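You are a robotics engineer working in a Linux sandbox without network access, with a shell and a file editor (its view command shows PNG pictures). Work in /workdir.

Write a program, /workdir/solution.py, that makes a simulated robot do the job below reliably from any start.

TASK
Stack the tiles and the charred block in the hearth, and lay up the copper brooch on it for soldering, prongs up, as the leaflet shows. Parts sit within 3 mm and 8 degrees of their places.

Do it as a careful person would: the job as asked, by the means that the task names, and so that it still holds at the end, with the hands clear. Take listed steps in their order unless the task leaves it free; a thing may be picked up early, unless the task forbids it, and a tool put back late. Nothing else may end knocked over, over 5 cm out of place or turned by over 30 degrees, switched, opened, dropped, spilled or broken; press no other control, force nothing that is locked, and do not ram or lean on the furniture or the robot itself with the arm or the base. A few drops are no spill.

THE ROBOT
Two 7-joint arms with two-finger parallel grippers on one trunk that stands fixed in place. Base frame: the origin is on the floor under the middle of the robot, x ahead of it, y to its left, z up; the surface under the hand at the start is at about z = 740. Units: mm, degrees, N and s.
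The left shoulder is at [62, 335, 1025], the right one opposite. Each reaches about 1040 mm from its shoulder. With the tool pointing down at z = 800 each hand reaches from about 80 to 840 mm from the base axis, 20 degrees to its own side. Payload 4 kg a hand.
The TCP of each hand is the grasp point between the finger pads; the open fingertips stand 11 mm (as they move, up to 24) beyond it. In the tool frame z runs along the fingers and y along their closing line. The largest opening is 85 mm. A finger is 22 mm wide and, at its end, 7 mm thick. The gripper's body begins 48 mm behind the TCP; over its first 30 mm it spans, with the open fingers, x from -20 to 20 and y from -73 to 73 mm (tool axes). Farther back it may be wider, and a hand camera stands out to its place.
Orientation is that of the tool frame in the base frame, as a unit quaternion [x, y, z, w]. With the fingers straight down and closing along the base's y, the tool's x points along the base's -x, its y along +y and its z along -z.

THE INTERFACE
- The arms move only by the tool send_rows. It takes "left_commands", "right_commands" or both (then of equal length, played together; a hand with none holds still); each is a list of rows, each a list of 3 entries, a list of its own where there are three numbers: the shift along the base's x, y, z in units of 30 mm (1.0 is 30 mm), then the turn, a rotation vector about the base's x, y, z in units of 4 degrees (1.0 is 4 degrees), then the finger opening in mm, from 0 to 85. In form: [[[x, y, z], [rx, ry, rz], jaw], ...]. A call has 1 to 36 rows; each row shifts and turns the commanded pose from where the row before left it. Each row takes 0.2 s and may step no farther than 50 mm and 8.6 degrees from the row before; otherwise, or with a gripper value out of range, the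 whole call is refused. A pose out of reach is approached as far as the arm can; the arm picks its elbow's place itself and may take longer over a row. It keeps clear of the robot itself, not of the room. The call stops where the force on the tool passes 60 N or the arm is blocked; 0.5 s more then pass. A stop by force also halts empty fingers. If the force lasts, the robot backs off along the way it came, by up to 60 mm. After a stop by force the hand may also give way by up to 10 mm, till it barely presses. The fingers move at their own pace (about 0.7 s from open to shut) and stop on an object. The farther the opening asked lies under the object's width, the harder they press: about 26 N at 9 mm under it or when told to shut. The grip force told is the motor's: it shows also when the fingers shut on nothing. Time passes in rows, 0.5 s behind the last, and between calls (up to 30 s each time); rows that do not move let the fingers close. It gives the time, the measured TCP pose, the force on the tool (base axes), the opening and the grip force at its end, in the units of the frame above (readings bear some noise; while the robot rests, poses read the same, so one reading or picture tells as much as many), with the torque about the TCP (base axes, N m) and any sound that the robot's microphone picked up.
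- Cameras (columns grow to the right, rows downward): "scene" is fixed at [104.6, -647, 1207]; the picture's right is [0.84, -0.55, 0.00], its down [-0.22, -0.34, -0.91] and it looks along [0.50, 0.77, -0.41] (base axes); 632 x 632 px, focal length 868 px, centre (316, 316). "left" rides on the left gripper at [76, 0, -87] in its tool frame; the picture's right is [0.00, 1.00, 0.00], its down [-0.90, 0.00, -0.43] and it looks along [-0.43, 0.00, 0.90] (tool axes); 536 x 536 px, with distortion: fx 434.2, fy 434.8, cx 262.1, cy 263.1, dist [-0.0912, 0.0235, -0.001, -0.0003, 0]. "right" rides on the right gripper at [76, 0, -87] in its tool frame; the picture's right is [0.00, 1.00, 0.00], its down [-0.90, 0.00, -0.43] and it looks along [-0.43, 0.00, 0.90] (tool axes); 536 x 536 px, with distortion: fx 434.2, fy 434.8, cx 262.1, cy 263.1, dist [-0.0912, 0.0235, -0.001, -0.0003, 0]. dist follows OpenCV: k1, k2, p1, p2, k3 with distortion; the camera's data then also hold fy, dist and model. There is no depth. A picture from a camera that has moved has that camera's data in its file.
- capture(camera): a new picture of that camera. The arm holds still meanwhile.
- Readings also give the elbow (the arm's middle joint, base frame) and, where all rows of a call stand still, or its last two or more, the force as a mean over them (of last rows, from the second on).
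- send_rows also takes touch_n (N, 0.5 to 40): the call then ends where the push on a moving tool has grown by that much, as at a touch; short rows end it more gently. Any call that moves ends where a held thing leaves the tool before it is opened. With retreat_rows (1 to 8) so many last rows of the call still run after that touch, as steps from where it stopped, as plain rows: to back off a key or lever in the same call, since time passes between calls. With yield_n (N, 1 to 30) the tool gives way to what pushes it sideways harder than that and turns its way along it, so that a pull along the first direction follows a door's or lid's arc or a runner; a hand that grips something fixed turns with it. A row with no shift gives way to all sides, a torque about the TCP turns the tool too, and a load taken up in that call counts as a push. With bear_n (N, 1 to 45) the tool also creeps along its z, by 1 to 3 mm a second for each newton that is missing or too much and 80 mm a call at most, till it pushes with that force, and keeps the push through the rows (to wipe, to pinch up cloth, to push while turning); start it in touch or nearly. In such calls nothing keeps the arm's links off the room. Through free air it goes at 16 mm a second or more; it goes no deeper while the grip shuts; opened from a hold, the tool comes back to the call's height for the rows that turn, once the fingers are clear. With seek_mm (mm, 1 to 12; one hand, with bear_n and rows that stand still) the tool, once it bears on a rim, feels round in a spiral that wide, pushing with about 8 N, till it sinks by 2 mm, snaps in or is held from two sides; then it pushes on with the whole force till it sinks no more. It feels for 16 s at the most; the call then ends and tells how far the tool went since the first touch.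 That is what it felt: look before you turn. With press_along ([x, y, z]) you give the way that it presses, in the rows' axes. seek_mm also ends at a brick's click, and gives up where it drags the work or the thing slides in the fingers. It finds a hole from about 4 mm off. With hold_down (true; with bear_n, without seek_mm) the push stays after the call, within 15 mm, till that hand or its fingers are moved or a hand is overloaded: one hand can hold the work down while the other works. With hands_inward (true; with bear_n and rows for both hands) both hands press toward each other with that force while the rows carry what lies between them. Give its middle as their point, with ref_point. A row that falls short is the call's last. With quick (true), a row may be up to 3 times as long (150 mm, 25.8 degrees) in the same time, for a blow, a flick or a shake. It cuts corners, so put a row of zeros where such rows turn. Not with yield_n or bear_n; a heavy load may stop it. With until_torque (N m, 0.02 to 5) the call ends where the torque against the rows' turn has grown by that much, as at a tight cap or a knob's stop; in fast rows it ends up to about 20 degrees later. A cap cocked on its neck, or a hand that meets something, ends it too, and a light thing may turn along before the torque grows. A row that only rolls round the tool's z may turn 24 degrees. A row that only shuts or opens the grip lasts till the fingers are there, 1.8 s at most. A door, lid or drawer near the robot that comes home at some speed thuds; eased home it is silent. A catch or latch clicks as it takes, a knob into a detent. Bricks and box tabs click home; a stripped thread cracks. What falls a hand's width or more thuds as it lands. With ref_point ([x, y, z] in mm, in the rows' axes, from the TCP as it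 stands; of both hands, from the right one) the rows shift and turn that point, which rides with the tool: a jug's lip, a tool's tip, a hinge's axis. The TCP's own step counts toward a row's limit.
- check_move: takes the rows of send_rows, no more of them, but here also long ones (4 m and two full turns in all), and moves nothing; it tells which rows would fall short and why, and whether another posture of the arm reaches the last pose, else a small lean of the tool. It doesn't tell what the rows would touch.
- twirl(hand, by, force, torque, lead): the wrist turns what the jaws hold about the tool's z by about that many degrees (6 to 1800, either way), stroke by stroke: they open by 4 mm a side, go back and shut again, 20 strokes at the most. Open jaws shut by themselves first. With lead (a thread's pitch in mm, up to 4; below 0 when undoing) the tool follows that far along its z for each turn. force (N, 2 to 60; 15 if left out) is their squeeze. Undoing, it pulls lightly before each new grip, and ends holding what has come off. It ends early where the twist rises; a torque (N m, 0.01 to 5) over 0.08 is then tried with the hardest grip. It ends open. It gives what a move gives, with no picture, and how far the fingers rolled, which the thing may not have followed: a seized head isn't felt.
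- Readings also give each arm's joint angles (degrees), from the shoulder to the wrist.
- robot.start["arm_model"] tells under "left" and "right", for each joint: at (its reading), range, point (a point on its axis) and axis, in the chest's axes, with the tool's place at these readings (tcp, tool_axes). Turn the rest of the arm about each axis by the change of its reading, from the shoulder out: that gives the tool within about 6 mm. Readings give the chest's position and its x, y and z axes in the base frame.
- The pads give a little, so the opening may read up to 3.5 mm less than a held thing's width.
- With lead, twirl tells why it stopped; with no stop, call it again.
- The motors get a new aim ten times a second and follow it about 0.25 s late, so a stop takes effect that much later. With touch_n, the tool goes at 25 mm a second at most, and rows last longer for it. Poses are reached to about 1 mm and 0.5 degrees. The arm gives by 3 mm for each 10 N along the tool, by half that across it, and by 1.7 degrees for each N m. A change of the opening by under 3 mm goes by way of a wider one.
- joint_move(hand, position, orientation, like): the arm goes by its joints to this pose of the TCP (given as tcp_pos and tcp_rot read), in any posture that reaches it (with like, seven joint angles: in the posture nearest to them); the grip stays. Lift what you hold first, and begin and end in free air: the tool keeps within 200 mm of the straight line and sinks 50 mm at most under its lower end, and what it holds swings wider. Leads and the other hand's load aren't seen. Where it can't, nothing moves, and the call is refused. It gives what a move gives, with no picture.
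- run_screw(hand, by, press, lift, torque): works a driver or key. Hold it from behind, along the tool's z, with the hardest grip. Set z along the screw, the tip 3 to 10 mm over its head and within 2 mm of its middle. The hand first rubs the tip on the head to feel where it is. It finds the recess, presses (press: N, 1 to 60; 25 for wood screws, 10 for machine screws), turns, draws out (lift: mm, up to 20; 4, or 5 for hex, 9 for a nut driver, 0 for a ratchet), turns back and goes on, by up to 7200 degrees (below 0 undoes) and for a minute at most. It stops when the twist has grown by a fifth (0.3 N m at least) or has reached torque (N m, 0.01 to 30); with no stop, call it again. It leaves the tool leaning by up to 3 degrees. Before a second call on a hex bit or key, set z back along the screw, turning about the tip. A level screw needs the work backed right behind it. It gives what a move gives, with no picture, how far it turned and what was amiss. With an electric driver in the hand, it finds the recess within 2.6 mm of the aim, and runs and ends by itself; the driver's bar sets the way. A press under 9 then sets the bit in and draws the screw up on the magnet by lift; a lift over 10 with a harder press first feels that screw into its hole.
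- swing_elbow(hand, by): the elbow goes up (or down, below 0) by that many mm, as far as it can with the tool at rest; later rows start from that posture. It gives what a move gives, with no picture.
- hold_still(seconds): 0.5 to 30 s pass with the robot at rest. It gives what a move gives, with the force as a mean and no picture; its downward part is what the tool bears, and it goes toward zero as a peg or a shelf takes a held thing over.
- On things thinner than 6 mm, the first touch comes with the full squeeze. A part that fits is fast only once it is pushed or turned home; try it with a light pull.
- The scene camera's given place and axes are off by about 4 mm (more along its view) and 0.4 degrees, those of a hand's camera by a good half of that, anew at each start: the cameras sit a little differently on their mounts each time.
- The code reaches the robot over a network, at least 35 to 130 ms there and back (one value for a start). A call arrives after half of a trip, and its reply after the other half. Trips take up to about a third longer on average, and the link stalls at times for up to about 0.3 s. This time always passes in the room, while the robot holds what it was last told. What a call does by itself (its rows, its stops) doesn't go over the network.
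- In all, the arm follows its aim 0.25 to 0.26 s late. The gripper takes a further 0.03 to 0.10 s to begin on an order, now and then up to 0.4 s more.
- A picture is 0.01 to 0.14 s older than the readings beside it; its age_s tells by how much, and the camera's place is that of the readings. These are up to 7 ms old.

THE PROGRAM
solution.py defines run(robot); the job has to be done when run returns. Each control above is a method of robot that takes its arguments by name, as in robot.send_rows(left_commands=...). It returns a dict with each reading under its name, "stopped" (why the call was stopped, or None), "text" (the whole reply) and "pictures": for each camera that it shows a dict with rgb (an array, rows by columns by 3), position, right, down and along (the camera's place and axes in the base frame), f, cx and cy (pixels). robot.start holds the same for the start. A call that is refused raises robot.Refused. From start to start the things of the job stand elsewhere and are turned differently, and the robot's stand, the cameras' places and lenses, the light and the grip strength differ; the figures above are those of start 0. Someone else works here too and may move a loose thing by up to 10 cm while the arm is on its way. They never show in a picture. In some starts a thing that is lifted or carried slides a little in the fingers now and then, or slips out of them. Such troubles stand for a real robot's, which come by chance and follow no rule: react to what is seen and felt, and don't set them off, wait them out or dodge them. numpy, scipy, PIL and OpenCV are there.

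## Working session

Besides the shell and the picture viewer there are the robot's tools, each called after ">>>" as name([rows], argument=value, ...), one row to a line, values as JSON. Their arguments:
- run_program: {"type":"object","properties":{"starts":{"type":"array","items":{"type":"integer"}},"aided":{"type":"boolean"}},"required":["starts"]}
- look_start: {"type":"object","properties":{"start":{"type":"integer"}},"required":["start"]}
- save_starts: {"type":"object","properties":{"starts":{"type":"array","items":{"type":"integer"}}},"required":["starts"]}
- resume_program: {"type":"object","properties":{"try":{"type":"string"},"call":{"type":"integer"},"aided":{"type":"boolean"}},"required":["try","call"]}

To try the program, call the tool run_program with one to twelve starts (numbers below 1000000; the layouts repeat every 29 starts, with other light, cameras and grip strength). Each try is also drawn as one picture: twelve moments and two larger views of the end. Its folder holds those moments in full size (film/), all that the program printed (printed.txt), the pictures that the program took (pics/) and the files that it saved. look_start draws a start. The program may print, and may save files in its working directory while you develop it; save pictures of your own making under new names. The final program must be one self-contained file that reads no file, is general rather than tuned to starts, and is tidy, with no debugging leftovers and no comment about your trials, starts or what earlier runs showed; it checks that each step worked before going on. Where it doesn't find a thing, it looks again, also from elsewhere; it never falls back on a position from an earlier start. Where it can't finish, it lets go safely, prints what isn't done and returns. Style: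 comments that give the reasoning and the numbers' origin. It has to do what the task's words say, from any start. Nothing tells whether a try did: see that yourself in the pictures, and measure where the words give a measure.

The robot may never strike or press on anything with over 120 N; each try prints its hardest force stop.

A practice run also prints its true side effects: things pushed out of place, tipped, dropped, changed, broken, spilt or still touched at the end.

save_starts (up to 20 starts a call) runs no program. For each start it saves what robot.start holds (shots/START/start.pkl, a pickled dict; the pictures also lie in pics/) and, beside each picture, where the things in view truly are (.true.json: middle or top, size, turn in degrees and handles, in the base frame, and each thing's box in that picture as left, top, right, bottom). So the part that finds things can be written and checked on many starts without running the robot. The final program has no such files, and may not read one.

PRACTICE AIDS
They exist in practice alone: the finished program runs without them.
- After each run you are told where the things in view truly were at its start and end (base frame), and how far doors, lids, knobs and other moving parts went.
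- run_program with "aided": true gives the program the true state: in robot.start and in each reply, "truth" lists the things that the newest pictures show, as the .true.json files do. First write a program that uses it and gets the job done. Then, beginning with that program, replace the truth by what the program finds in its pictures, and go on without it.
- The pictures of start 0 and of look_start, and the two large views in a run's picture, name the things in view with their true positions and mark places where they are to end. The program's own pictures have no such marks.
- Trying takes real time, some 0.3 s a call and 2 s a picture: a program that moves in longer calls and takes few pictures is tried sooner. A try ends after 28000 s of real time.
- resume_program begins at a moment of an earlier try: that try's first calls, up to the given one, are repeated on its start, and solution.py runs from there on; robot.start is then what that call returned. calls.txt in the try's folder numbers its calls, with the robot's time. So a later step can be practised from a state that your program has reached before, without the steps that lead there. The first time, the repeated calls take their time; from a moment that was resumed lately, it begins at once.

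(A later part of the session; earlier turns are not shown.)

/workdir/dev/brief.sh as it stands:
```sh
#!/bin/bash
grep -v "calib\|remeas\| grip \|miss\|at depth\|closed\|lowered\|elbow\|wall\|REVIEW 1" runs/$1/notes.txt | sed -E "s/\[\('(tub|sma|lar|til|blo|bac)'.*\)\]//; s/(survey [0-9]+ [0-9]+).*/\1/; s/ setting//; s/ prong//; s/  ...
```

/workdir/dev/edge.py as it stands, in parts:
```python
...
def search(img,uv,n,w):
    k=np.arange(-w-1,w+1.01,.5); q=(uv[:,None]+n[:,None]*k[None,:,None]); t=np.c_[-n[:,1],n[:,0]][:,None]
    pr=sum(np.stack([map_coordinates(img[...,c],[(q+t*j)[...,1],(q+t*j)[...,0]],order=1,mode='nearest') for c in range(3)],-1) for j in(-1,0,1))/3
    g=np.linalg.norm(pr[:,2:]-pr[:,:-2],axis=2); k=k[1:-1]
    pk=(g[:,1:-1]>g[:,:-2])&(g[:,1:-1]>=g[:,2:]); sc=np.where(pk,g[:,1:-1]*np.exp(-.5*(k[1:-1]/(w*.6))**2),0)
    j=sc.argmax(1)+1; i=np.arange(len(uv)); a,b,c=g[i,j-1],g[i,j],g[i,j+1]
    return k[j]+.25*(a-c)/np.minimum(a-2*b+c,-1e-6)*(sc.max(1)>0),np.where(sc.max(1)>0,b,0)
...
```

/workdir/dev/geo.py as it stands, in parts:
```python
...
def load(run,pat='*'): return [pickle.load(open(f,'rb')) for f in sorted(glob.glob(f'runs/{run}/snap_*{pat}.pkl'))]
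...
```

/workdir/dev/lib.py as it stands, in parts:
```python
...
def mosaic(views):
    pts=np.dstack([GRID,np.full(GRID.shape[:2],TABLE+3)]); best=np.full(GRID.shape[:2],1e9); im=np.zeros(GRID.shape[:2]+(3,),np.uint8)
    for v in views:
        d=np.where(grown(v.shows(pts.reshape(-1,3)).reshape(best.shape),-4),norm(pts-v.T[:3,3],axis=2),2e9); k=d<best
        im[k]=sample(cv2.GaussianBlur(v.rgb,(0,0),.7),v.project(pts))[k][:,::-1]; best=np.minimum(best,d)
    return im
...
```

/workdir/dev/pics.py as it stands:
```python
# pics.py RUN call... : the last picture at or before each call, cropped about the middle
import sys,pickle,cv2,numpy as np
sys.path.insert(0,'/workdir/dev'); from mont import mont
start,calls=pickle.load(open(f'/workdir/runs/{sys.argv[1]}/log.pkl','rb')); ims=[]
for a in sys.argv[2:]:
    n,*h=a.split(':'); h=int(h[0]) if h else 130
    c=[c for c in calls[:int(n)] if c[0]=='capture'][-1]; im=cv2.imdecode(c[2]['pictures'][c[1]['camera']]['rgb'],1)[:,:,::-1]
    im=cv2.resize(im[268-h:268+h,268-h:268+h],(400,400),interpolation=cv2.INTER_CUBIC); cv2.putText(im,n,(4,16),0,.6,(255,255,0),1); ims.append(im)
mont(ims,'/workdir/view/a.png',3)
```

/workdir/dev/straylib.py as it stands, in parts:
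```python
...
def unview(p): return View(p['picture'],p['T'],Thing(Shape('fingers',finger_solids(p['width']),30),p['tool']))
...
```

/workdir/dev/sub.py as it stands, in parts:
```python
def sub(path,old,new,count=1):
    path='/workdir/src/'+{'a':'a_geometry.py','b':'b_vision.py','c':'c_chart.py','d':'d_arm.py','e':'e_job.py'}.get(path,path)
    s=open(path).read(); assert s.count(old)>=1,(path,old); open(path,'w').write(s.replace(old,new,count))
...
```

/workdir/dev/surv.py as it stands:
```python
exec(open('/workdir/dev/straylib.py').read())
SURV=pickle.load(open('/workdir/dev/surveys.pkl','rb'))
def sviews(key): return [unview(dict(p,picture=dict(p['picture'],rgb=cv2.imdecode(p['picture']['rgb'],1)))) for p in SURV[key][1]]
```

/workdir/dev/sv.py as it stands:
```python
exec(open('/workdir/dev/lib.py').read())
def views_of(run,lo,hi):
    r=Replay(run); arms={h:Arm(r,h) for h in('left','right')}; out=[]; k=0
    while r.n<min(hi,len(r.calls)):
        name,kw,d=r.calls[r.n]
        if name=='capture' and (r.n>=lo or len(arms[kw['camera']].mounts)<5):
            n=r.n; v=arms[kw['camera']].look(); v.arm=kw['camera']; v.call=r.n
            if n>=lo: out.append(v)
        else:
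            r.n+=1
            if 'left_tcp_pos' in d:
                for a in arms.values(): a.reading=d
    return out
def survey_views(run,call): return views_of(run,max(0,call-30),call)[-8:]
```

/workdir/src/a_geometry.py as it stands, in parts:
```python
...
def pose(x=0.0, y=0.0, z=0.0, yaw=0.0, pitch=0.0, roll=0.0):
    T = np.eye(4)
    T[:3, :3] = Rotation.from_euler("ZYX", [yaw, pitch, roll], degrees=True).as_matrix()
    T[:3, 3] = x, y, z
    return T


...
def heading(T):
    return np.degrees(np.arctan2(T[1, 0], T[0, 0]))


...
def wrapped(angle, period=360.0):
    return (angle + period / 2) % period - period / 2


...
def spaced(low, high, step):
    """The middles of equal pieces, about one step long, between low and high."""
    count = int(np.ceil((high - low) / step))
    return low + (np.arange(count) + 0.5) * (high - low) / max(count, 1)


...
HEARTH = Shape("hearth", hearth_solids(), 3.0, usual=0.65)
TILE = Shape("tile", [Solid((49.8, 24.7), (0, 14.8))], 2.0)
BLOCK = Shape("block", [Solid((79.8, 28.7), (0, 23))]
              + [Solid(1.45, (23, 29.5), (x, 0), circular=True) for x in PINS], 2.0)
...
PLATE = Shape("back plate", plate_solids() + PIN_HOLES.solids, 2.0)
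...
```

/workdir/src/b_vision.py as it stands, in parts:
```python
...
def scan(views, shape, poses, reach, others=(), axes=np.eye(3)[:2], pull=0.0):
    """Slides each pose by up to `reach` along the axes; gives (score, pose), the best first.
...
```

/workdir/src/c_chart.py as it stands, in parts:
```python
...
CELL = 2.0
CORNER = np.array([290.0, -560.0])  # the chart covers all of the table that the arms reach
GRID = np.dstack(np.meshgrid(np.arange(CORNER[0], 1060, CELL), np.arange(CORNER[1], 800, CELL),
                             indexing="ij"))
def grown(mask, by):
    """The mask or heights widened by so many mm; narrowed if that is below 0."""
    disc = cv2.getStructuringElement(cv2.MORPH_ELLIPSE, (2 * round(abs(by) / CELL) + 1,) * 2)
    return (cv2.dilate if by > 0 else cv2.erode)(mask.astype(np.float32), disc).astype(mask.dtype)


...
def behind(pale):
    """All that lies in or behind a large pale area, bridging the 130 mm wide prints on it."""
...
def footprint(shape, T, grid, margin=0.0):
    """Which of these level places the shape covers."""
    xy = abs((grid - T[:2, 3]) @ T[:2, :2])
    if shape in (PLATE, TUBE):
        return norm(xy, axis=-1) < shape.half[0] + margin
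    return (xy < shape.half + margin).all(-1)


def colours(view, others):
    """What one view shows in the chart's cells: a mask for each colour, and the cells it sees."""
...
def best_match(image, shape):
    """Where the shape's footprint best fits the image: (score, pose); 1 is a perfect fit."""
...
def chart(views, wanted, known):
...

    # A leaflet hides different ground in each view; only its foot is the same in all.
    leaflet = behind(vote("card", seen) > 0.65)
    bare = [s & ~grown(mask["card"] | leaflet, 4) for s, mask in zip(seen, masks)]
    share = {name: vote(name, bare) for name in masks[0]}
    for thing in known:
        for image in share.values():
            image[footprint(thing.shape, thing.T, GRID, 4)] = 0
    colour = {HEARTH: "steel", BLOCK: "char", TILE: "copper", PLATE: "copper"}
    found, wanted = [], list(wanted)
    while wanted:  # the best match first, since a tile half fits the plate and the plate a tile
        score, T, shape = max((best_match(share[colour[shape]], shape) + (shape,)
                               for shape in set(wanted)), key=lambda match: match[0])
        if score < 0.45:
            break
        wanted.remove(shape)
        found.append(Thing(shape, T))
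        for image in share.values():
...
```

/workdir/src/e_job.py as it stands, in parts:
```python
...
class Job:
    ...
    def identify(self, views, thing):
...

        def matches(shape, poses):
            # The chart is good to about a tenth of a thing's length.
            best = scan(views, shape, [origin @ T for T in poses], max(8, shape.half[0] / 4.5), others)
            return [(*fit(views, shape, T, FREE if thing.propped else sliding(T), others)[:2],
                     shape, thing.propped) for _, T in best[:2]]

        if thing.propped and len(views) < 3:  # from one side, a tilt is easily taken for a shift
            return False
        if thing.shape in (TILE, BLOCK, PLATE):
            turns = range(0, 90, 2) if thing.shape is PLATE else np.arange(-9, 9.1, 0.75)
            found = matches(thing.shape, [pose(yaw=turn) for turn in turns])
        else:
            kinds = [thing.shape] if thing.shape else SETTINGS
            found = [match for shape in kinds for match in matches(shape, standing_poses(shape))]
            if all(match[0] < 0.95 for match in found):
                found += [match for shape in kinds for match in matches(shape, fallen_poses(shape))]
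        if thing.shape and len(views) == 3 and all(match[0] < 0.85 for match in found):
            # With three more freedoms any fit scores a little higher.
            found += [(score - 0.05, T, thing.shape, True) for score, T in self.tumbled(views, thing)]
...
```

View /workdir/view/a.png

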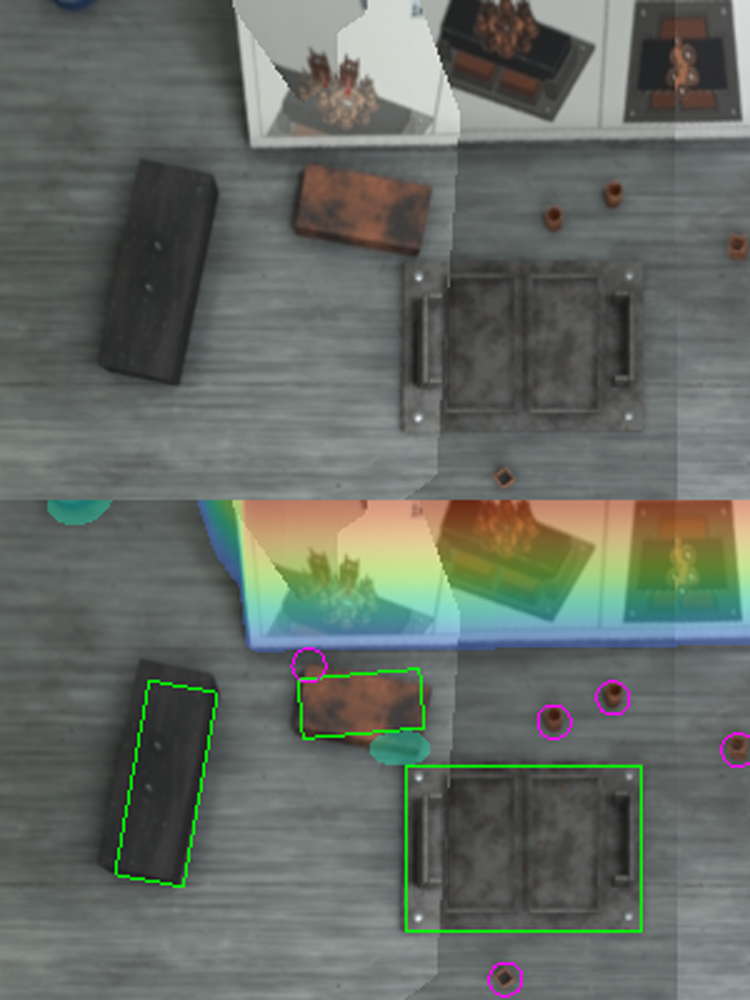

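```bash
cd /workdir && cat > /tmp/t21.py <<'EOF'
exec(open('/workdir/dev/surv.py').read())
print(len(SURV)); k=list(SURV)[0]; print(k, type(SURV[k][0]), str(SURV[k][0])[:600]); print([k for k in SURV])
EOF
timeout 300 python /tmp/t21.py; ls dev; ls runs | tr '\n' ' '; ls runs/023_start31
```

```text
58
('009_start0', 18) <class 'tuple'> (658, 68)
[('009_start0', 18), ('009_start0', 92), ('009_start0', 116), ('009_start1', 19), ('009_start1', 81), ('009_start1', 102), ('009_start13', 18), ('009_start13', 120), ('009_start13', 146), ('009_start19', 18), ('009_start19', 79), ('009_start19', 126), ('010_start1', 19), ('010_start1', 118), ('010_start1', 300), ('010_start18', 18), ('010_start18', 104), ('010_start18', 156), ('010_start19', 18), ('010_start19', 87), ('010_start19', 145), ('010_start2', 18), ('010_start2', 164), ('010_start22', 17), ('010_start22', 83), ('010_start28', 18), ('010_start28', 251), ('010_start3', 18), ('010_start3', 427), ('010_start5', 18), ('010_start5', 124), ('010_start5', 268), ('010_start8', 17), ('010_start8', 95), ('010_start9', 18), ('010_start9', 157), ('011_start0', 18), ('011_start0', 90), ('011_start0', 124), ('011_start3', 18), ('011_start3', 90), ('011_start3', 123), ('012_start4', 18), ('012_start4', 86), ('012_start4', 122), ('012_start7', 18), ('012_start7', 89), ('012_start7', 124), ('013_start10', 18), ('013_start10', 123), ('013_start10', 214), ('014_start11', 22), ('014_start6', 23), ('015_start12', 18), ('015_start12', 199), ('015_start14', 18), ('015_start14', 195), ('015_start14', 258)]
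all.pkl
base.py
brief.sh
build.sh
col.py
drawsim.py
drop.py
dropA.py
dropB.py
edge.py
f1.py
f2.py
f3.py
fits.py
geo.py
hearth.pkl
hearths.pkl
keep.py
lay.py
lib.py
mc.py
mkworlds.py
mont.py
note.py
notes008.pkl
pics.py
plate.pkl
resume.py
seats.py
sim.py
state.py
straylib.py
sub.py
suffix.py
surv.py
surveys.pkl
sv.py
tr.sh
worlds.pkl
x_survey.py
003_start0 004_start0 005_start0 006_start0 007_start1 007_start13 007_start18 007_start19 008_start0 009_start0 009_start1 009_start13 009_start19 010_start1 010_start18 010_start19 010_start2 010_start22 010_start28 010_start3 010_start5 010_start8 010_start9 011_start0 011_start3 012_start4 012_start6 012_start7 013_start10 013_start11 013_start6 014_start11 014_start6 015_start12 015_start14 016_start15 016_start16 017_start16 018_start15 019_start35 019_start40 019_start46 019_start49 019_start50 019_start52 019_start53 019_start54 019_start55 019_start56 020_start15 021_start15 022_start40 023_start31 023_start36 023_start42 023_start47 calls.txt
film
film.png
log.pkl
notes.txt
pics
printed.txt
solution.py
```

```bash
cd /workdir && cat > dev/firsts.py <<'EOF'
# harvests each run's first survey (8 views) into dev/firsts/RUN.pkl
exec(open('/workdir/dev/sv.py').read())
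import re
os.makedirs('dev/firsts',exist_ok=True)
for d in sorted(glob.glob('runs/0*')):
    run=os.path.basename(d)
    if run<'009' or os.path.exists(f'dev/firsts/{run}.pkl') or not os.path.exists(d+'/notes.txt') or not os.path.exists(d+'/log.pkl'): continue
    txt=open(d+'/notes.txt').read(); m=re.search(r'^ *(\d+) survey',txt,re.M)
    if not m or 'calibrated' not in txt: continue
    vs=views_of(run,0,int(m[1]))[-8:]
    pk=[dict(picture=dict(v.picture,rgb=cv2.imencode('.png',v.picture['rgb'])[1]),T=v.T,tool=v.fingers.T,width=85) for v in vs]
    ids=[(n,np.array(p.split(),float)) for n,p,s in re.findall(r'identify (tile|block|back ) *\[(.*?)\] s=(\S+)',txt) if float(s)>.85]
    pickle.dump((ids,pk),open(f'dev/firsts/{run}.pkl','wb')); print(run,end=' ',flush=True)
EOF
timeout 550 python dev/firsts.py
```

```text
010_start1 010_start18 010_start19 010_start2 010_start22 010_start28 010_start3 010_start5 010_start8 010_start9 011_start0 011_start3 012_start4 012_start7 013_start10 014_start11 014_start6 015_start12 015_start14 016_start15 016_start16 019_start35 019_start40 019_start46 019_start49 019_start50 019_start52 019_start53 019_start54 019_start55 019_start56 023_start31 023_start36 023_start42 023_start47 
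```

```bash
cd /workdir && cat > /tmp/t22.py <<'EOF'
exec(open('/workdir/dev/straylib.py').read())
def first(f):
    ids,pk=pickle.load(open(f,'rb')); return ids,[unview(dict(p,picture=dict(p['picture'],rgb=cv2.imdecode(p['picture']['rgb'],1)))) for p in pk]
res={}
for f in sorted(glob.glob('dev/firsts/*.pkl')):
    ids,views=first(f)
    seen, masks = zip(*(colours(view, []) for view in views))
    def vote(name, voters):
        ayes = sum(voter & mask[name] for voter, mask in zip(voters, masks))
        return (ayes / np.maximum(sum(voters), 1)).astype(np.float32)
    leaflet = behind(vote("card", seen) > 0.65)
    bare = [s & ~grown(mask["card"] | leaflet, 4) for s, mask in zip(seen, masks)]
    share = {name: vote(name, bare) for name in masks[0]}
    pickle.dump((ids,{k:(v*255).astype(np.uint8) for k,v in share.items()}),open('/tmp/share_'+os.path.basename(f),'wb'))
EOF
timeout 550 python /tmp/t22.py
cat > /tmp/t23.py <<'EOF'
exec(open('/workdir/dev/straylib.py').read())
rows=[]; ims=[]
for f in sorted(glob.glob('/tmp/share_*.pkl')):
    ids,share=pickle.load(open(f,'rb')); share={k:v.astype(np.float32)/255 for k,v in share.items()}; done=[]
    for n,p in ids:
        if n!='tile' or any(norm(p[:2]-q)<60 for q in done): continue
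        i,j=((p[:2]-CORNER)/CELL).astype(int); win=np.zeros(GRID.shape[:2],np.float32); win[max(0,i-40):i+40,j-40:j+40]=1
        if (share['copper']*footprint(TILE,pose(*p),GRID)).sum()<300: continue
        done.append(p[:2]); r=[]
        for im in (share['copper'],share['copper']+.5*share['char'],share['copper']+share['char'],np.minimum(1,share['copper']+share['char']*grown(share['copper'],10))):
            s,T=best_match(im*win,TILE); r+=[s,norm(T[:2,3]-p[:2]),abs(wrapped(heading(T)-p[3],180))]
        rows.append(r)
        if r[2]>5 or r[1]>8: print(f[11:-4],p[:2],np.array(r))
rows=np.array(rows); print(len(rows)); print(np.percentile(rows,[0,50,90,100],axis=0))
EOF
timeout 550 python /tmp/t23.py
```

```text
010_start1 [846.24  91.89] [ 0.64  2.24  7.4   0.61  2.24  7.4   0.62 17.88  2.4   0.61 15.9   2.6 ]
010_start18 [599.87 559.64] [ 0.7  13.64  0.37  0.69  5.64  0.37  0.69  7.52  0.37  0.69  7.52  0.37]
010_start2 [765.49 249.17] [ 0.62 10.57 15.02  0.62  8.59  0.02  0.63  3.59  0.02  0.63  7.54  0.02]
010_start28 [749.95 188.31] [ 0.7  12.96  0.4   0.69  4.06  0.4   0.69  6.06  0.4   0.69  6.06  0.4 ]
019_start55 [718.91  90.25] [0.67 2.43 5.01 0.66 3.68 0.01 0.67 2.92 0.01 0.68 2.92 0.01]
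019_start55 [439.21 380.31] [0.71 2.44 7.77 0.7  1.87 2.23 0.72 6.34 2.23 0.72 6.34 2.23]
023_start31 [765.87 247.98] [ 0.61 10.33 14.92  0.6   2.75  0.08  0.63  4.37  0.08  0.63  4.37  0.08]
023_start42 [774.07 337.52] [0.67 2.12 5.85 0.64 2.12 5.85 0.64 6.05 0.85 0.64 6.05 0.85]
69
[[ 0.61  0.15  0.01  0.6   0.08  0.01  0.62  0.32  0.01  0.61  0.32  0.01]
 [ 0.73  2.5   1.19  0.73  2.54  1.02  0.73  3.1   0.96  0.73  3.1   0.96]
 [ 0.77  4.4   4.45  0.77  4.34  2.53  0.79  6.07  2.65  0.79  6.15  2.55]
 [ 0.79 13.64 15.02  0.82  8.59  7.4   0.85 17.88  6.1   0.85 15.9   6.1 ]]
```

```bash
cd /workdir && cat dev/sub.py && python - <<'EOF'
exec(open('dev/sub.py').read())
sub('c','''    colour = {HEARTH: "steel", BLOCK: "char", TILE: "copper", PLATE: "copper"}
''','''    share["sooty"] = share["copper"] + share["char"] / 2  # a tile is red with black patches
    colour = {HEARTH: "steel", BLOCK: "char", TILE: "sooty", PLATE: "copper"}
''')
sub('e','''            # The chart is good to about a tenth of a thing's length.
            best = scan(views, shape, [origin @ T for T in poses], max(8, shape.half[0] / 4.5), others)
''','''            best = scan(views, shape, [origin @ T for T in poses],
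                        max(8, doubt * shape.half[0] / 4.5), others)
''')
sub('e','''        def matches(shape, poses):
''','''        # The chart is good to a tenth of a thing's length and 9 degrees; a second look goes wider.
        doubt = 2 if len(views) == 2 else 1

        def matches(shape, poses):
''')
sub('e','''np.arange(-9, 9.1, 0.75)
''','''spaced(-9, 9, 0.75 / doubt) * doubt
''')
EOF
cat dev/dropB.py; cat dev/drop.py; dev/brief.sh 023_start36 150 | awk '$1>150' | head -120
```

```text
def sub(path,old,new,count=1):
    path='/workdir/src/'+{'a':'a_geometry.py','b':'b_vision.py','c':'c_chart.py','d':'d_arm.py','e':'e_job.py'}.get(path,path)
    s=open(path).read(); assert s.count(old)>=1,(path,old); open(path,'w').write(s.replace(old,new,count))
def between(path,start,end,new):
    path='/workdir/src/'+{'a':'a_geometry.py','b':'b_vision.py','c':'c_chart.py','d':'d_arm.py','e':'e_job.py'}.get(path,path)
    s=open(path).read(); a=s.index(start); b=s.index(end,a); open(path,'w').write(s[:a]+new+s[b:])
DROP.update(shapes=('tu', 'sm', 'la'), reach=(20, 130), table=0.1, rest=0.4)

# development only: let parts fall over the hearth, to practise the recovery
DROP = dict(rate=1.0, reach=(0, 120), shapes=None, table=0.15)
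_seat = Job.seat
def _dropping_seat(self, arm, seat):
    if not hasattr(self, 'rng'):
        self.rng = np.random.default_rng(int(abs(self.stack[0].T[0, 3]) * 1000) % 100000); self.dropped = set()
    part = arm.held; step = len(self.undone())
    if step in self.dropped or (DROP['shapes'] and part.shape.name[:2] not in DROP['shapes']) or self.rng.random() > DROP['rate']:
        return _seat(self, arm, seat)
    self.dropped.add(step)
    far = self.rng.uniform(*DROP['reach']) if self.rng.random() > DROP['table'] else 200
    if part.shape in SETTINGS and far < 200: far *= 0.75
    fitting = FITTINGS[part.shape]; place = self.placed(fitting.parent)[0].T @ seat
    if self.rng.random() < DROP.get('rest', 0):
        off = self.rng.uniform(-14, 14, 2); note('TESTDROP at rest', part.shape.name, off)
        self.travel(arm, shifted(place, *off, fitting.rim + 24) @ inv(arm.grip))
        arm.set_jaw(fitting.width + 14); arm.held = None
        raise Trouble('test drop')
    rows0 = arm.rows
    def rows(poses, step):
        out = rows0(poses, step); p = arm.tool[:3, 3].copy(); off = (arm.tool @ arm.grip)[:3, 3] - p
        for k, row in enumerate(out):
            p += 30 * np.array(row[0])
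            if k >= 2 and (norm((p + off - place[:3, 3])[:2]) < far + 25 or k == len(out) - 1): break
        out = out[:k + 3] + [[[0, 0, 0], [0, 0, 0], 0] for _ in range(2)]
        for row in out[k:]: row[2] = min(85, fitting.width + 14)
        arm.jaw = out[-1][2]
        return out
    arm.rows = rows
    note('TESTDROP', part.shape.name, round(far))
    try:
        self.travel(arm, shifted(place, z=fitting.rim + 24) @ inv(arm.grip))
    except Trouble:
        pass
    finally:
        del arm.rows
    raise Trouble('test drop')
Job.seat = _dropping_seat
_travel = Job.travel
def _travel_once(self, arm, goal):
    if 'rows' in vars(arm):   # the drop's own carry
        move = arm.move
        def once(*a, **k):
            move(*a, **k); raise Trouble('test drop')
        arm.move = once
        try: _travel(self, arm, goal)
        finally: del arm.move
    return _travel(self, arm, goal)
Job.travel = _travel_once
160 identify back [730.59 -82.11 739.51 18.09] s=0.98 1 
160 holes [1.14, 0.04]
160 PICK back plate right [730.59 -82.11] 180 lean 0 0
170 SEAT back plate right
184 identify tube [693.2 17.5 739.78 -0. ] s=0.90 1 
184 PICK tube right [693.2 17.5] 345 lean 5 0
190 TESTDROP tube 37
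191 TROUBLE test drop
195 stray tube [696. 42. 739.78 90. ] s=0.04 [24. 24.]
213 survey 9 9
215 identify tube [701.31 36.26 739.78 0. ] s=0.97 1 
215 PICK tube left [701.31 36.26] 15 lean 0 0
221 SEAT tube left
234 identify tube [507.15 17.29 739.77 0. ] s=0.94 1 
234 PICK tube left [507.15 17.29] 30 lean 0 0
240 TESTDROP tube 37
241 TROUBLE test drop
245 stray tube [538. 48. 739.78 90. ] s=0.70 [8. 4.]
262 survey 9 8
273 identify tube [538.42 45.07 746.54 -0.28] s=0.75 3 TILT 95 PROPPED
273 PICK tube right [538.42 45.07] 0 lean 40 0
279 SET DOWN [486.06 53.59 744.05]
288 identify tube [486.39 54.3 739.75 91.24] s=0.97 1 
288 PICK tube right [486.39 54.3 ] 15 lean 0 0
294 SEAT tube right
314 identify small [739.73 135.37 739.76 62.74] s=0.75 1 
317 identify small [740.03 135.44 739.38 61.78] s=0.74 2 
320 identify small [740.27 135.9 739.45 64.16] s=0.69 3 
322 identify tube [575.87 -81.36 739.77 0. ] s=0.97 1 
322 identify small [507.73 -65.83 739.74 25.38] s=0.77 1 
322 PICK tube left [575.87 -81.36] 135 lean 0 0
328 TESTDROP tube 87
329 TROUBLE test drop
337 stray tube [591.5 90.5 788.51 45. ] s=0.06 [5.66 4.24]
358 survey 7 7
360 identify small [739.51 135.32 739.76 63.11] s=0.72 1 
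363 identify small [740.22 135.3 739.71 63. ] s=0.73 2 
366 identify small [739.45 135.58 739.78 61. ] s=0.62 3 
368 identify small [507.82 -65.51 739.75 25.18] s=0.70 1 
371 identify small [507.77 -65.54 739.63 25.81] s=0.66 2 
374 identify small [507.65 -65.49 739.46 26.31] s=0.68 3 
376 identify tube [ 599.35 -113.05 745.99 -89.07] s=0.91 1 TILT 90 
376 identify large [ 588.87 -165.18 739.73 62.84] s=0.94 1 
376 PICK tube right [ 599.35 -113.05] 180 lean 45 0
384 SET DOWN [599.81 -83.86 756.66]
393 identify tube [ 596. -83.26 739.75 -175.99] s=0.94 1 
393 PICK tube right [596. -83.26] 165 lean 0 0
399 SEAT tube right
418 identify tube [ 691.24 -240.65 739.78 0. ] s=0.97 1 
418 identify small [ 658.02 -280.81 739.75 47.34] s=0.70 1 
418 identify small [ 697.54 -283.58 739.75 71.61] s=0.70 1 
418 PICK tube right [ 691.24 -240.65] 315 lean 0 0
424 TESTDROP at rest tube [10.21 -0.18]
428 TROUBLE test drop
434 stray tube [608.5 100.5 788.23 45. ] s=0.38 [9.9 5.66]
451 survey 6 6
459 identify tube [608.11 99.55 787.44 45.04] s=0.84 3 TILT 3 PROPPED
459 PICK tube left [608.11 99.55] 135 lean 3 0
464 SEAT tube left
501 identify small [740.73 136.22 739.75 62.11] s=0.76 1 
504 identify small [740.67 136.22 739.71 61.89] s=0.72 2 
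507 identify small [740.61 136.15 739.62 62.04] s=0.69 3 
507 PICK small left [740.61 136.15] 0 lean 0 0
513 TESTDROP small 200
514 TROUBLE test drop
520 stray small [605.06 97.76 798.35 14.04] s=0.07 [14.55 6.79]
540 survey 5 5
543 identify small [736.4 133.71 739.77 61.61] s=0.77 1 
546 identify small [737.48 134.18 739.75 62.09] s=0.76 2 
546 PICK small left [737.48 134.18] 90 lean 0 0
552 SEAT small left
566 identify small [506.42 -66.54 739.76 26.28] s=1.04 1 
566 PICK small left [506.42 -66.54] 0 lean 0 0
572 TESTDROP small 92
573 TROUBLE test drop
577 stray small [531.5 -21.5 739.78 45. ] s=0.59 [16.97 9.9 ]
595 survey 4 4
603 identify small [528.94 -23.57 739.33 122.27] s=0.64 3 PROPPED
603 PICK small right [528.94 -23.57] 90 lean 1 0
609 SEAT small right
628 REVIEW 3
633 identify large [ 588.99 -165.45 739.75 62.81] s=0.84 1 
636 identify large [ 589.12 -165.34 739.46 62.83] s=0.87 2 
638 identify small [ 658.8 -280.11 739.75 47.11] s=1.00 1 
638 identify small [ 698.17 -282.91 739.75 71.63] s=1.14 1 
638 PICK small right [ 658.8 -280.11] 270 lean 0 0
645 TESTDROP at rest small [-12.74 -12.93]
649 TROUBLE test drop
653 stray small [639.46 47.31 784.77 123.69] s=0.05 [ 6.1 11.65]
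670 survey 3 3
672 identify small [446.69 5.43 745.77 13.22] s=0.81 1 TILT 90 
675 identify small [ 447.35 5.33 745.41 -145.13] s=0.86 2 TILT 90 
675 PICK small left [447.35 5.33] 0 lean 40 0
682 SET DOWN [484.93 26.14 742.9 ]
690 identify small [484.11 24.4 739.71 61.96] s=1.14 1 
690 PICK small left [484.11 24.4 ] 0 lean 0 0
696 SEAT small left
713 REVIEW 3
713 TROUBLE the small does not sit in its place
720 stray small [582. 82. 797.13 90. ] s=0.38 [4. 4.]
738 survey 3 3
746 identify small [578.65 68.55 802.48 -3.69] s=0.40 3 TILT 89 PROPPED
746 RESCUE small False [582. 82. 803.13] yaw lean 150.0 0.0 [0. 0. 1.]
749 TROUBLE the fingers shut to 3.3 mm on the small
756 stray small [582. 82. 797.13 90. ] s=0.35 [4. 4.]
773 survey 2 3
775 identify large [ 589. -165.23 739.75 62.52] s=1.09 1 
780 identify small [ 698.52 -283.57 739.77 72.1 ] s=0.78 1 
783 identify small [ 698.51 -283.73 739.55 71.81] s=0.90 2 
783 PICK small right [ 698.51 -283.73] 180 lean 0 0
790 SEAT small right
902 TROUBLE the small did not go into its seat
902 SET DOWN [486. 56. 739.77]
909 identify small [483.11 56.57 739.76 67.66] s=1.03 1 
913 stray small [582. 82. 797.13 90. ] s=0.39 [4. 4.]
930 survey 3 3
938 identify small [ 580.05 67.58 803.78 -133.81] s=0.36 3 TILT 95 PROPPED
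938 RESCUE small False [582. 82. 803.13] yaw lean 150.0 0.0 [0. 0. 1.]
941 TROUBLE the fingers shut to 2.9 mm on the small
```

```bash
cd /workdir && awk '$1>=609 && $1<=628 || $1>=696 && $1<=713' runs/023_start36/notes.txt | grep "remeasure sm\|REVIEW\|lowered" | cut -c1-150; python dev/pics.py 023_start36 621:110 624:110 628:110 707:110 710:110 713:110
```

```text
609 remeasure small [ 527.45  -24.52  737.33 -148.25] s=1.05 [ 0.65 -0.23 -0.29 -0.89  0.44 -0.39]
618 lowered [-0.77  0.52  0.85  0.41  0.1   0.08] [-0.1, -0.7, 0.8] stopped in row 1
622 remeasure small [640.36  58.22 784.85  65.5 ] s=0.60 [ 0.18 -0.28 -0.   -0.07 -0.14 -0.78]
622 remeasure small [599.24  41.03 784.97 160.62] s=0.34 [-0.55  1.11  0.01  0.05 -0.04  4.35]
625 remeasure small [600.44  40.71 785.06 157.38] s=0.14 [-1.78  0.92  0.1  -0.02  0.    1.1 ]
628 remeasure small [596.71  42.99 784.91 153.37] s=0.47 [ 2.55  0.34 -0.06  0.13  0.02 -2.9 ]
628 REVIEW 3
696 remeasure small [483.42  25.03 739.63  63.  ] s=0.85 [ 0.2   0.35 -0.07  0.03 -0.01  1.18]
703 lowered [ 0.59  0.24 -0.45  0.02 -0.14  0.12] [-0.5, 0.0, 0.3] stopped in row 1
707 remeasure small [638.24  57.66 784.88  66.07] s=0.51 [-0.46  0.74 -0.02  0.05  0.01 -0.22]
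707 remeasure small [600.04  39.79 784.93 154.2 ] s=0.26 [-2.48  1.19  0.   -0.05 -0.03 -2.09]
707 remeasure small [581.95  82.88 785.03  65.15] s=0.87 [-0.02  0.42 -0.04 -0.03  0.02 -1.14]
710 remeasure small [595.8   43.78 785.13 155.6 ] s=0.71 [ 3.01 -0.76  0.18  0.01 -0.01 -0.68]
713 remeasure small [600.02  42.29 784.87 153.2 ] s=0.40 [-1.45 -1.09 -0.07  0.01 -0.03 -3.08]
713 REVIEW 3
```

View /workdir/view/a.png

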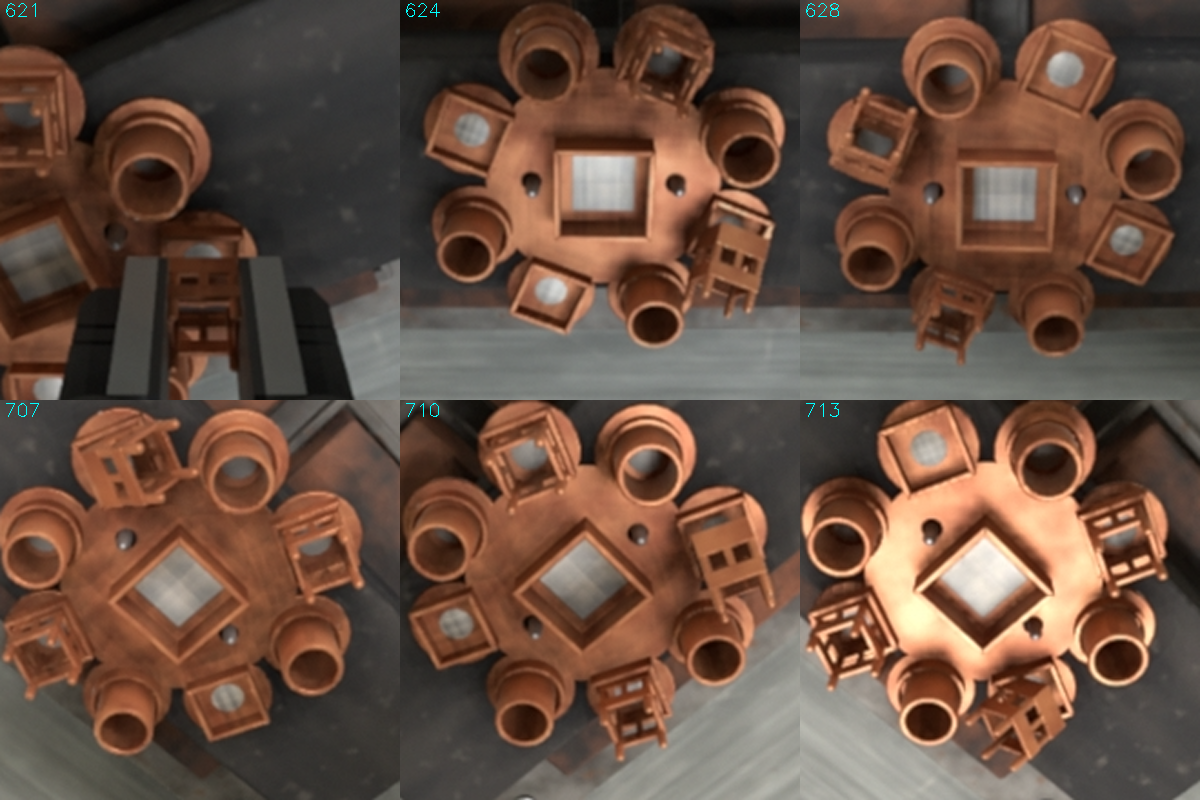

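```bash
cd /workdir && dev/brief.sh 023_start42 130 | tail -42; echo; dev/brief.sh 023_start47 130 | grep -v identify | tail -22
```

```text
606 TROUBLE no tube was found within reach
612 stray tube [630.09 159.47 799.7 23.2 ] s=0.11 [16.54 16.28]
633 survey 6 6
638 identify small [731.5 98.44 746.5 142.52] s=0.56 1 TILT 90 
643 identify small [ 727.29 95.77 757.05 -128.49] s=0.46 2 TILT 180 
645 identify small [ 727.09 96.15 757.13 -127.46] s=0.48 3 TILT 180 
648 identify small [780.1 152.47 740.48 73.79] s=0.83 1 
654 identify small [780.3 152.79 739.97 73.51] s=0.83 2 
656 identify small [696.85 321.54 740.47 55.55] s=0.79 1 
659 identify small [697.03 321.35 739.96 55.61] s=0.79 2 
661 identify small [691.14 -24.68 740.43 22.34] s=0.81 1 
666 identify small [690.64 -26.08 740.42 22.61] s=0.78 2 
670 identify small [ 671.63 -106.02 740.44 66.75] s=0.97 1 
670 identify large [ 623.92 -136.31 740.41 2.83] s=1.03 1 
670 TROUBLE no tube was found within reach
676 stray tube [636. 160. 799.7 90. ] s=0.09 [12. 8.]
698 survey 6 6
703 identify tube [733.72 90.72 746.7 146.43] s=0.56 1 TILT 90 
708 identify small [ 727.18 95.9 757.21 -127.93] s=0.45 2 TILT 180 
710 identify small [ 727.4 95.52 757.06 -124.83] s=0.47 3 TILT 180 
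713 identify small [778.98 151.77 740.46 73.55] s=0.83 1 
719 identify small [780.27 152.84 740.52 73.62] s=0.71 2 
725 identify small [780.18 152.78 740.27 73.43] s=0.76 3 
727 identify small [696.51 320.99 740.47 55. ] s=1.13 1 
729 identify small [690.24 -26.26 740.44 22.04] s=1.15 1 
731 identify small [ 672.02 -105.4 740.49 66.47] s=0.91 1 
731 identify large [ 624.18 -135.77 740.43 2.78] s=1.04 1 
731 TROUBLE no tube was found within reach
737 stray tube [629.74 159.92 799.7 15.95] s=0.11 [17.58 17.03]
756 survey 6 6
762 identify tube [733.31 91.05 746.69 142.43] s=0.56 1 TILT 90 
767 identify tube [722.04 92.31 746.74 43.66] s=0.39 2 TILT 90 
769 identify small [ 727.53 95.66 757.03 -119.66] s=0.45 3 TILT 180 
772 identify small [780.12 152.65 740.5 73.68] s=0.83 1 
778 identify small [779.98 152.55 740.63 73.67] s=0.85 2 
780 identify small [696.54 321.26 740.47 55.67] s=0.79 1 
783 identify small [696.6 321.08 740.23 55.42] s=0.75 2 
787 identify small [697.01 321.58 739.91 55.45] s=0.79 3 
789 identify small [690.41 -26.6 740.46 22.06] s=0.95 1 
791 identify small [ 670.35 -106.66 740.45 66.72] s=0.95 1 
791 identify large [ 623.1 -136.87 740.31 2.79] s=1.04 1 
791 TROUBLE no tube was found within reach

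367 PICK tube right [ 439.11 -200.35] 240 lean 10 0
373 TESTDROP tube 83
374 TROUBLE test drop
378 stray tube [567. 125. 760.15 45. ] s=0.88 [5.66 5.66]
398 survey 6 7
408 RESCUE tube True [568.01 126.33 766.4 ] yaw lean 15.000000000000002 0.0 [-8. 0. -3.]
412 SET DOWN [486.05 139.98 740.56]
419 PICK tube left [486.01 140.02] 345 lean 0 0
425 SEAT tube left
454 TROUBLE no tube was found within reach
462 stray tube [644. 169. 785.56 180. ] s=0.08 [ 6. 12.]
480 survey 5 6
495 TROUBLE no tube was found within reach
502 stray tube [581.2 161.6 799.55 71.57] s=0.09 [10.12 7.59]
520 survey 5 6
535 TROUBLE no tube was found within reach
542 stray tube [581. 161. 799.55 90. ] s=0.11 [6. 6.]
561 survey 5 6
576 TROUBLE no tube was found within reach
583 stray tube [581. 161. 799.55 90. ] s=0.10 [10. 6.]
601 survey 5 6
625 TROUBLE no tube was found within reach
```

```bash
cd /workdir && dev/brief.sh 023_start42 130 | awk '$1>380 && $1<580' | grep -v "identify small\|identify large" | head -50;  python dev/pics.py 023_start42 638:110 643:110 645:110; echo; dev/brief.sh 023_start47 130 | awk '$1>150 && $1<378' | grep -v "identify small\|identify large" | head -50
```

```text
403 identify tube [793.23 253.93 746.7 7.14] s=0.18 1 TILT 90 
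408 identify tube [799.03 245.05 746.72 -0.29] s=0.19 2 TILT 90 
412 identify tube [798.98 245.1 746.72 -0.56] s=0.12 3 TILT 90 
418 identify tube [413. 22.83 740.48 0. ] s=1.02 1 
418 PICK tube left [413. 22.83] 15 lean 0 0
424 TESTDROP at rest tube [ 2.67 10.82]
426 TROUBLE test drop
432 stray tube [654. 224. 784.37 90. ] s=0.58 [8. 8.]
451 survey 7 7
460 identify tube [ 656.23 232.09 789.76 -102.71] s=0.85 3 TILT 90 PROPPED
460 PICK tube left [656.23 232.09] 180 lean 50 0
467 SET DOWN [654.75 306.29 756.25]
477 identify tube [652.68 311.47 740.47 113.44] s=0.95 1 
477 PICK tube left [652.68 311.47] 120 lean 0 0
484 SEAT tube left
514 identify tube [726.46 96.26 740.51 -0. ] s=0.55 2 
542 TROUBLE no tube was found within reach
548 stray tube [635. 161. 799.7 135. ] s=0.09 [ 8.49 14.14]
568 survey 6 6
574 identify tube [733. 91.48 746.7 142.7 ] s=0.56 1 TILT 90 

156 SEAT back plate right
180 identify tube [548.16 -10.28 740.52 0. ] s=1.01 1 
180 PICK tube right [548.16 -10.28] 0 lean 5 0
186 TESTDROP at rest tube [ 9.98 -13.47]
189 TROUBLE test drop
193 stray tube [646. 166. 785.93 135. ] s=0.07 [ 8.49 19.8 ]
212 survey 8 9
218 identify tube [665.3 -22.3 740.52 0. ] s=0.99 1 
218 PICK tube left [665.3 -22.3] 15 lean 0 0
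224 SEAT tube left
249 identify tube [384.05 -85.52 740.53 -0. ] s=1.00 1 
249 PICK tube left [384.05 -85.52] 15 lean 0 0
255 TESTDROP tube 72
257 TROUBLE test drop
261 stray tube [526.2 68.4 740.52 153.43] s=0.18 [22.36 23.26]
279 survey 8 8
287 identify tube [530.02 62.3 746.9 160.67] s=0.80 3 TILT 89 PROPPED
287 RESCUE tube True [523.41 64.58 746.99] yaw lean -105.00000000000001 0.0 [ 0. 0. -3.]
292 SET DOWN [492.61 81.73 746.7 ]
299 identify tube [493.78 81.48 746.73 -14.08] s=0.90 1 TILT 90 
299 PICK tube right [493.78 81.48] 0 lean 40 0
308 SET DOWN [487.27 110.71 743.39]
316 identify tube [486.29 110.87 740.49 134.79] s=0.98 1 
316 PICK tube right [486.29 110.87] 30 lean 5 0
322 SEAT tube right
352 identify tube [646.35 -76.56 746.73 155.94] s=0.16 1 TILT 90 
355 identify tube [639.95 -64.78 746.74 174.54] s=0.15 2 TILT 90 
358 identify tube [640.05 -65.64 746.71 173.2 ] s=0.15 3 TILT 90 
367 identify tube [ 439.11 -200.35 740.5 0.01] s=1.01 1 
367 PICK tube right [ 439.11 -200.35] 240 lean 10 0
373 TESTDROP tube 83
374 TROUBLE test drop
```

View /workdir/view/a.png

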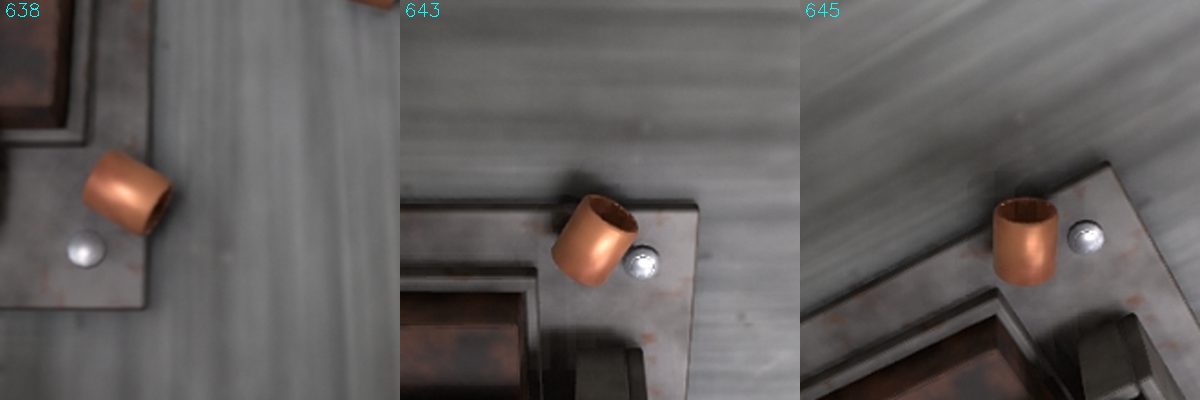

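```bash
cd /workdir && cat > /tmp/t24.py <<'EOF'
exec(open('/workdir/dev/sv.py').read())
CORNER = np.array([100.0, -560.0])
GRID = np.dstack(np.meshgrid(np.arange(CORNER[0], 1060, CELL), np.arange(CORNER[1], 800, CELL), indexing="ij"))
ims=[]
for run,c in (('023_start47',480),('023_start47',520),('023_start42',633),('023_start31',112)):
    m=mosaic(survey_views(run,c))
    for x in (200,300,400): m[int((x-CORNER[0])/CELL),::8]=(0,255,255)
    ims.append(m[::-1,::-1])
cv2.imwrite('view/a.png',np.vstack([np.hstack(ims[:2]),np.hstack(ims[2:])]))
EOF
timeout 300 python /tmp/t24.py
```

```text
(no output)
```

View /workdir/view/a.png

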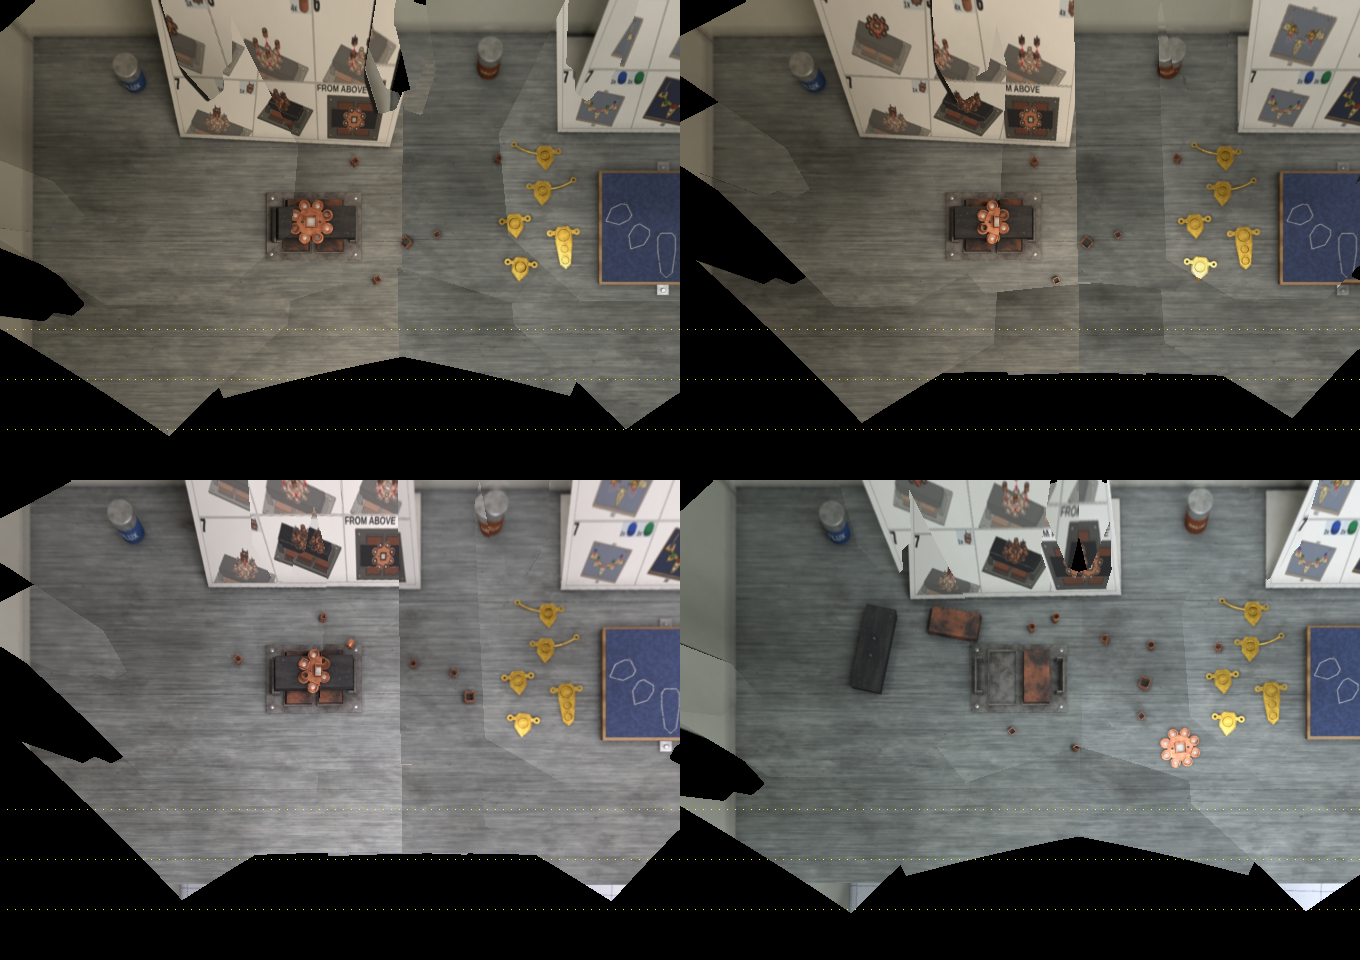

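```bash
cd /workdir && cat > /tmp/t25.py <<'EOF'
import re,glob,numpy as np,collections
np.set_printoptions(suppress=True,precision=2,linewidth=200)
D=collections.defaultdict(list); R=collections.Counter()
for f in sorted(glob.glob('/workdir/runs/019*/notes.txt')+glob.glob('/workdir/runs/02[0-2]*/notes.txt')+glob.glob('/workdir/runs/023_start4*/notes.txt')):
    buf=[]
    for l in open(f):
        m=re.match(r' *(\d+) remeasure (\w+) *\[(.*?)\] s=(\S+) \[(.*?)\]',l)
        if m: buf.append((m[2],float(m[4]),np.array(m[5].split(),float)))
        elif 'REVIEW' in l:
            R[l.split()[2]]+=1
            for n,s,o in buf: D[n].append((s,np.hypot(*o[:2]),abs(o[5])))
            buf=[]
        elif 'elbow' not in l: buf=[]
print(R)
for n,v in D.items():
    v=np.array(v); ok=v[v[:,0]>.45]
    print(n,len(v),'low',len(v)-len(ok),'score',np.percentile(ok[:,0],[1,5,25,50]),'off',np.percentile(ok[:,1],[50,90,99,100]),'yaw',np.percentile(ok[:,2],[50,99,100]))
v=np.array(D['small']); print(v[v[:,0]<.56].T)
EOF
python /tmp/t25.py
```

```text
Counter({'1': 139, '0': 12})
tile 37 low 0 score [0.88 0.89 0.92 0.96] off [1.38 1.96 2.14 2.2 ] yaw [0.12 0.97 1.21]
block 12 low 0 score [0.8  0.8  0.82 0.82] off [0.77 1.22 1.45 1.48] yaw [0.12 0.35 0.36]
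back 11 low 0 score [0.93 0.94 0.95 0.96] off [0.56 0.83 0.91 0.92] yaw [0.08 0.27 0.27]
tube 298 low 0 score [0.76 0.8  0.87 0.92] off [0.54 1.08 1.74 2.19] yaw [0. 0. 0.]
small 140 low 0 score [0.53 0.56 0.63 0.73] off [0.71 1.37 1.82 2.03] yaw [0.53 3.92 4.26]
large 10 low 0 score [0.79 0.8  0.85 0.86] off [0.9  1.15 1.31 1.33] yaw [0.39 0.68 0.69]
[[0.53 0.55 0.54 0.51 0.55 0.55 0.55]
 [0.32 1.05 0.93 0.43 0.86 1.02 2.03]
 [2.61 0.09 0.11 4.26 1.07 0.53 0.59]]
```

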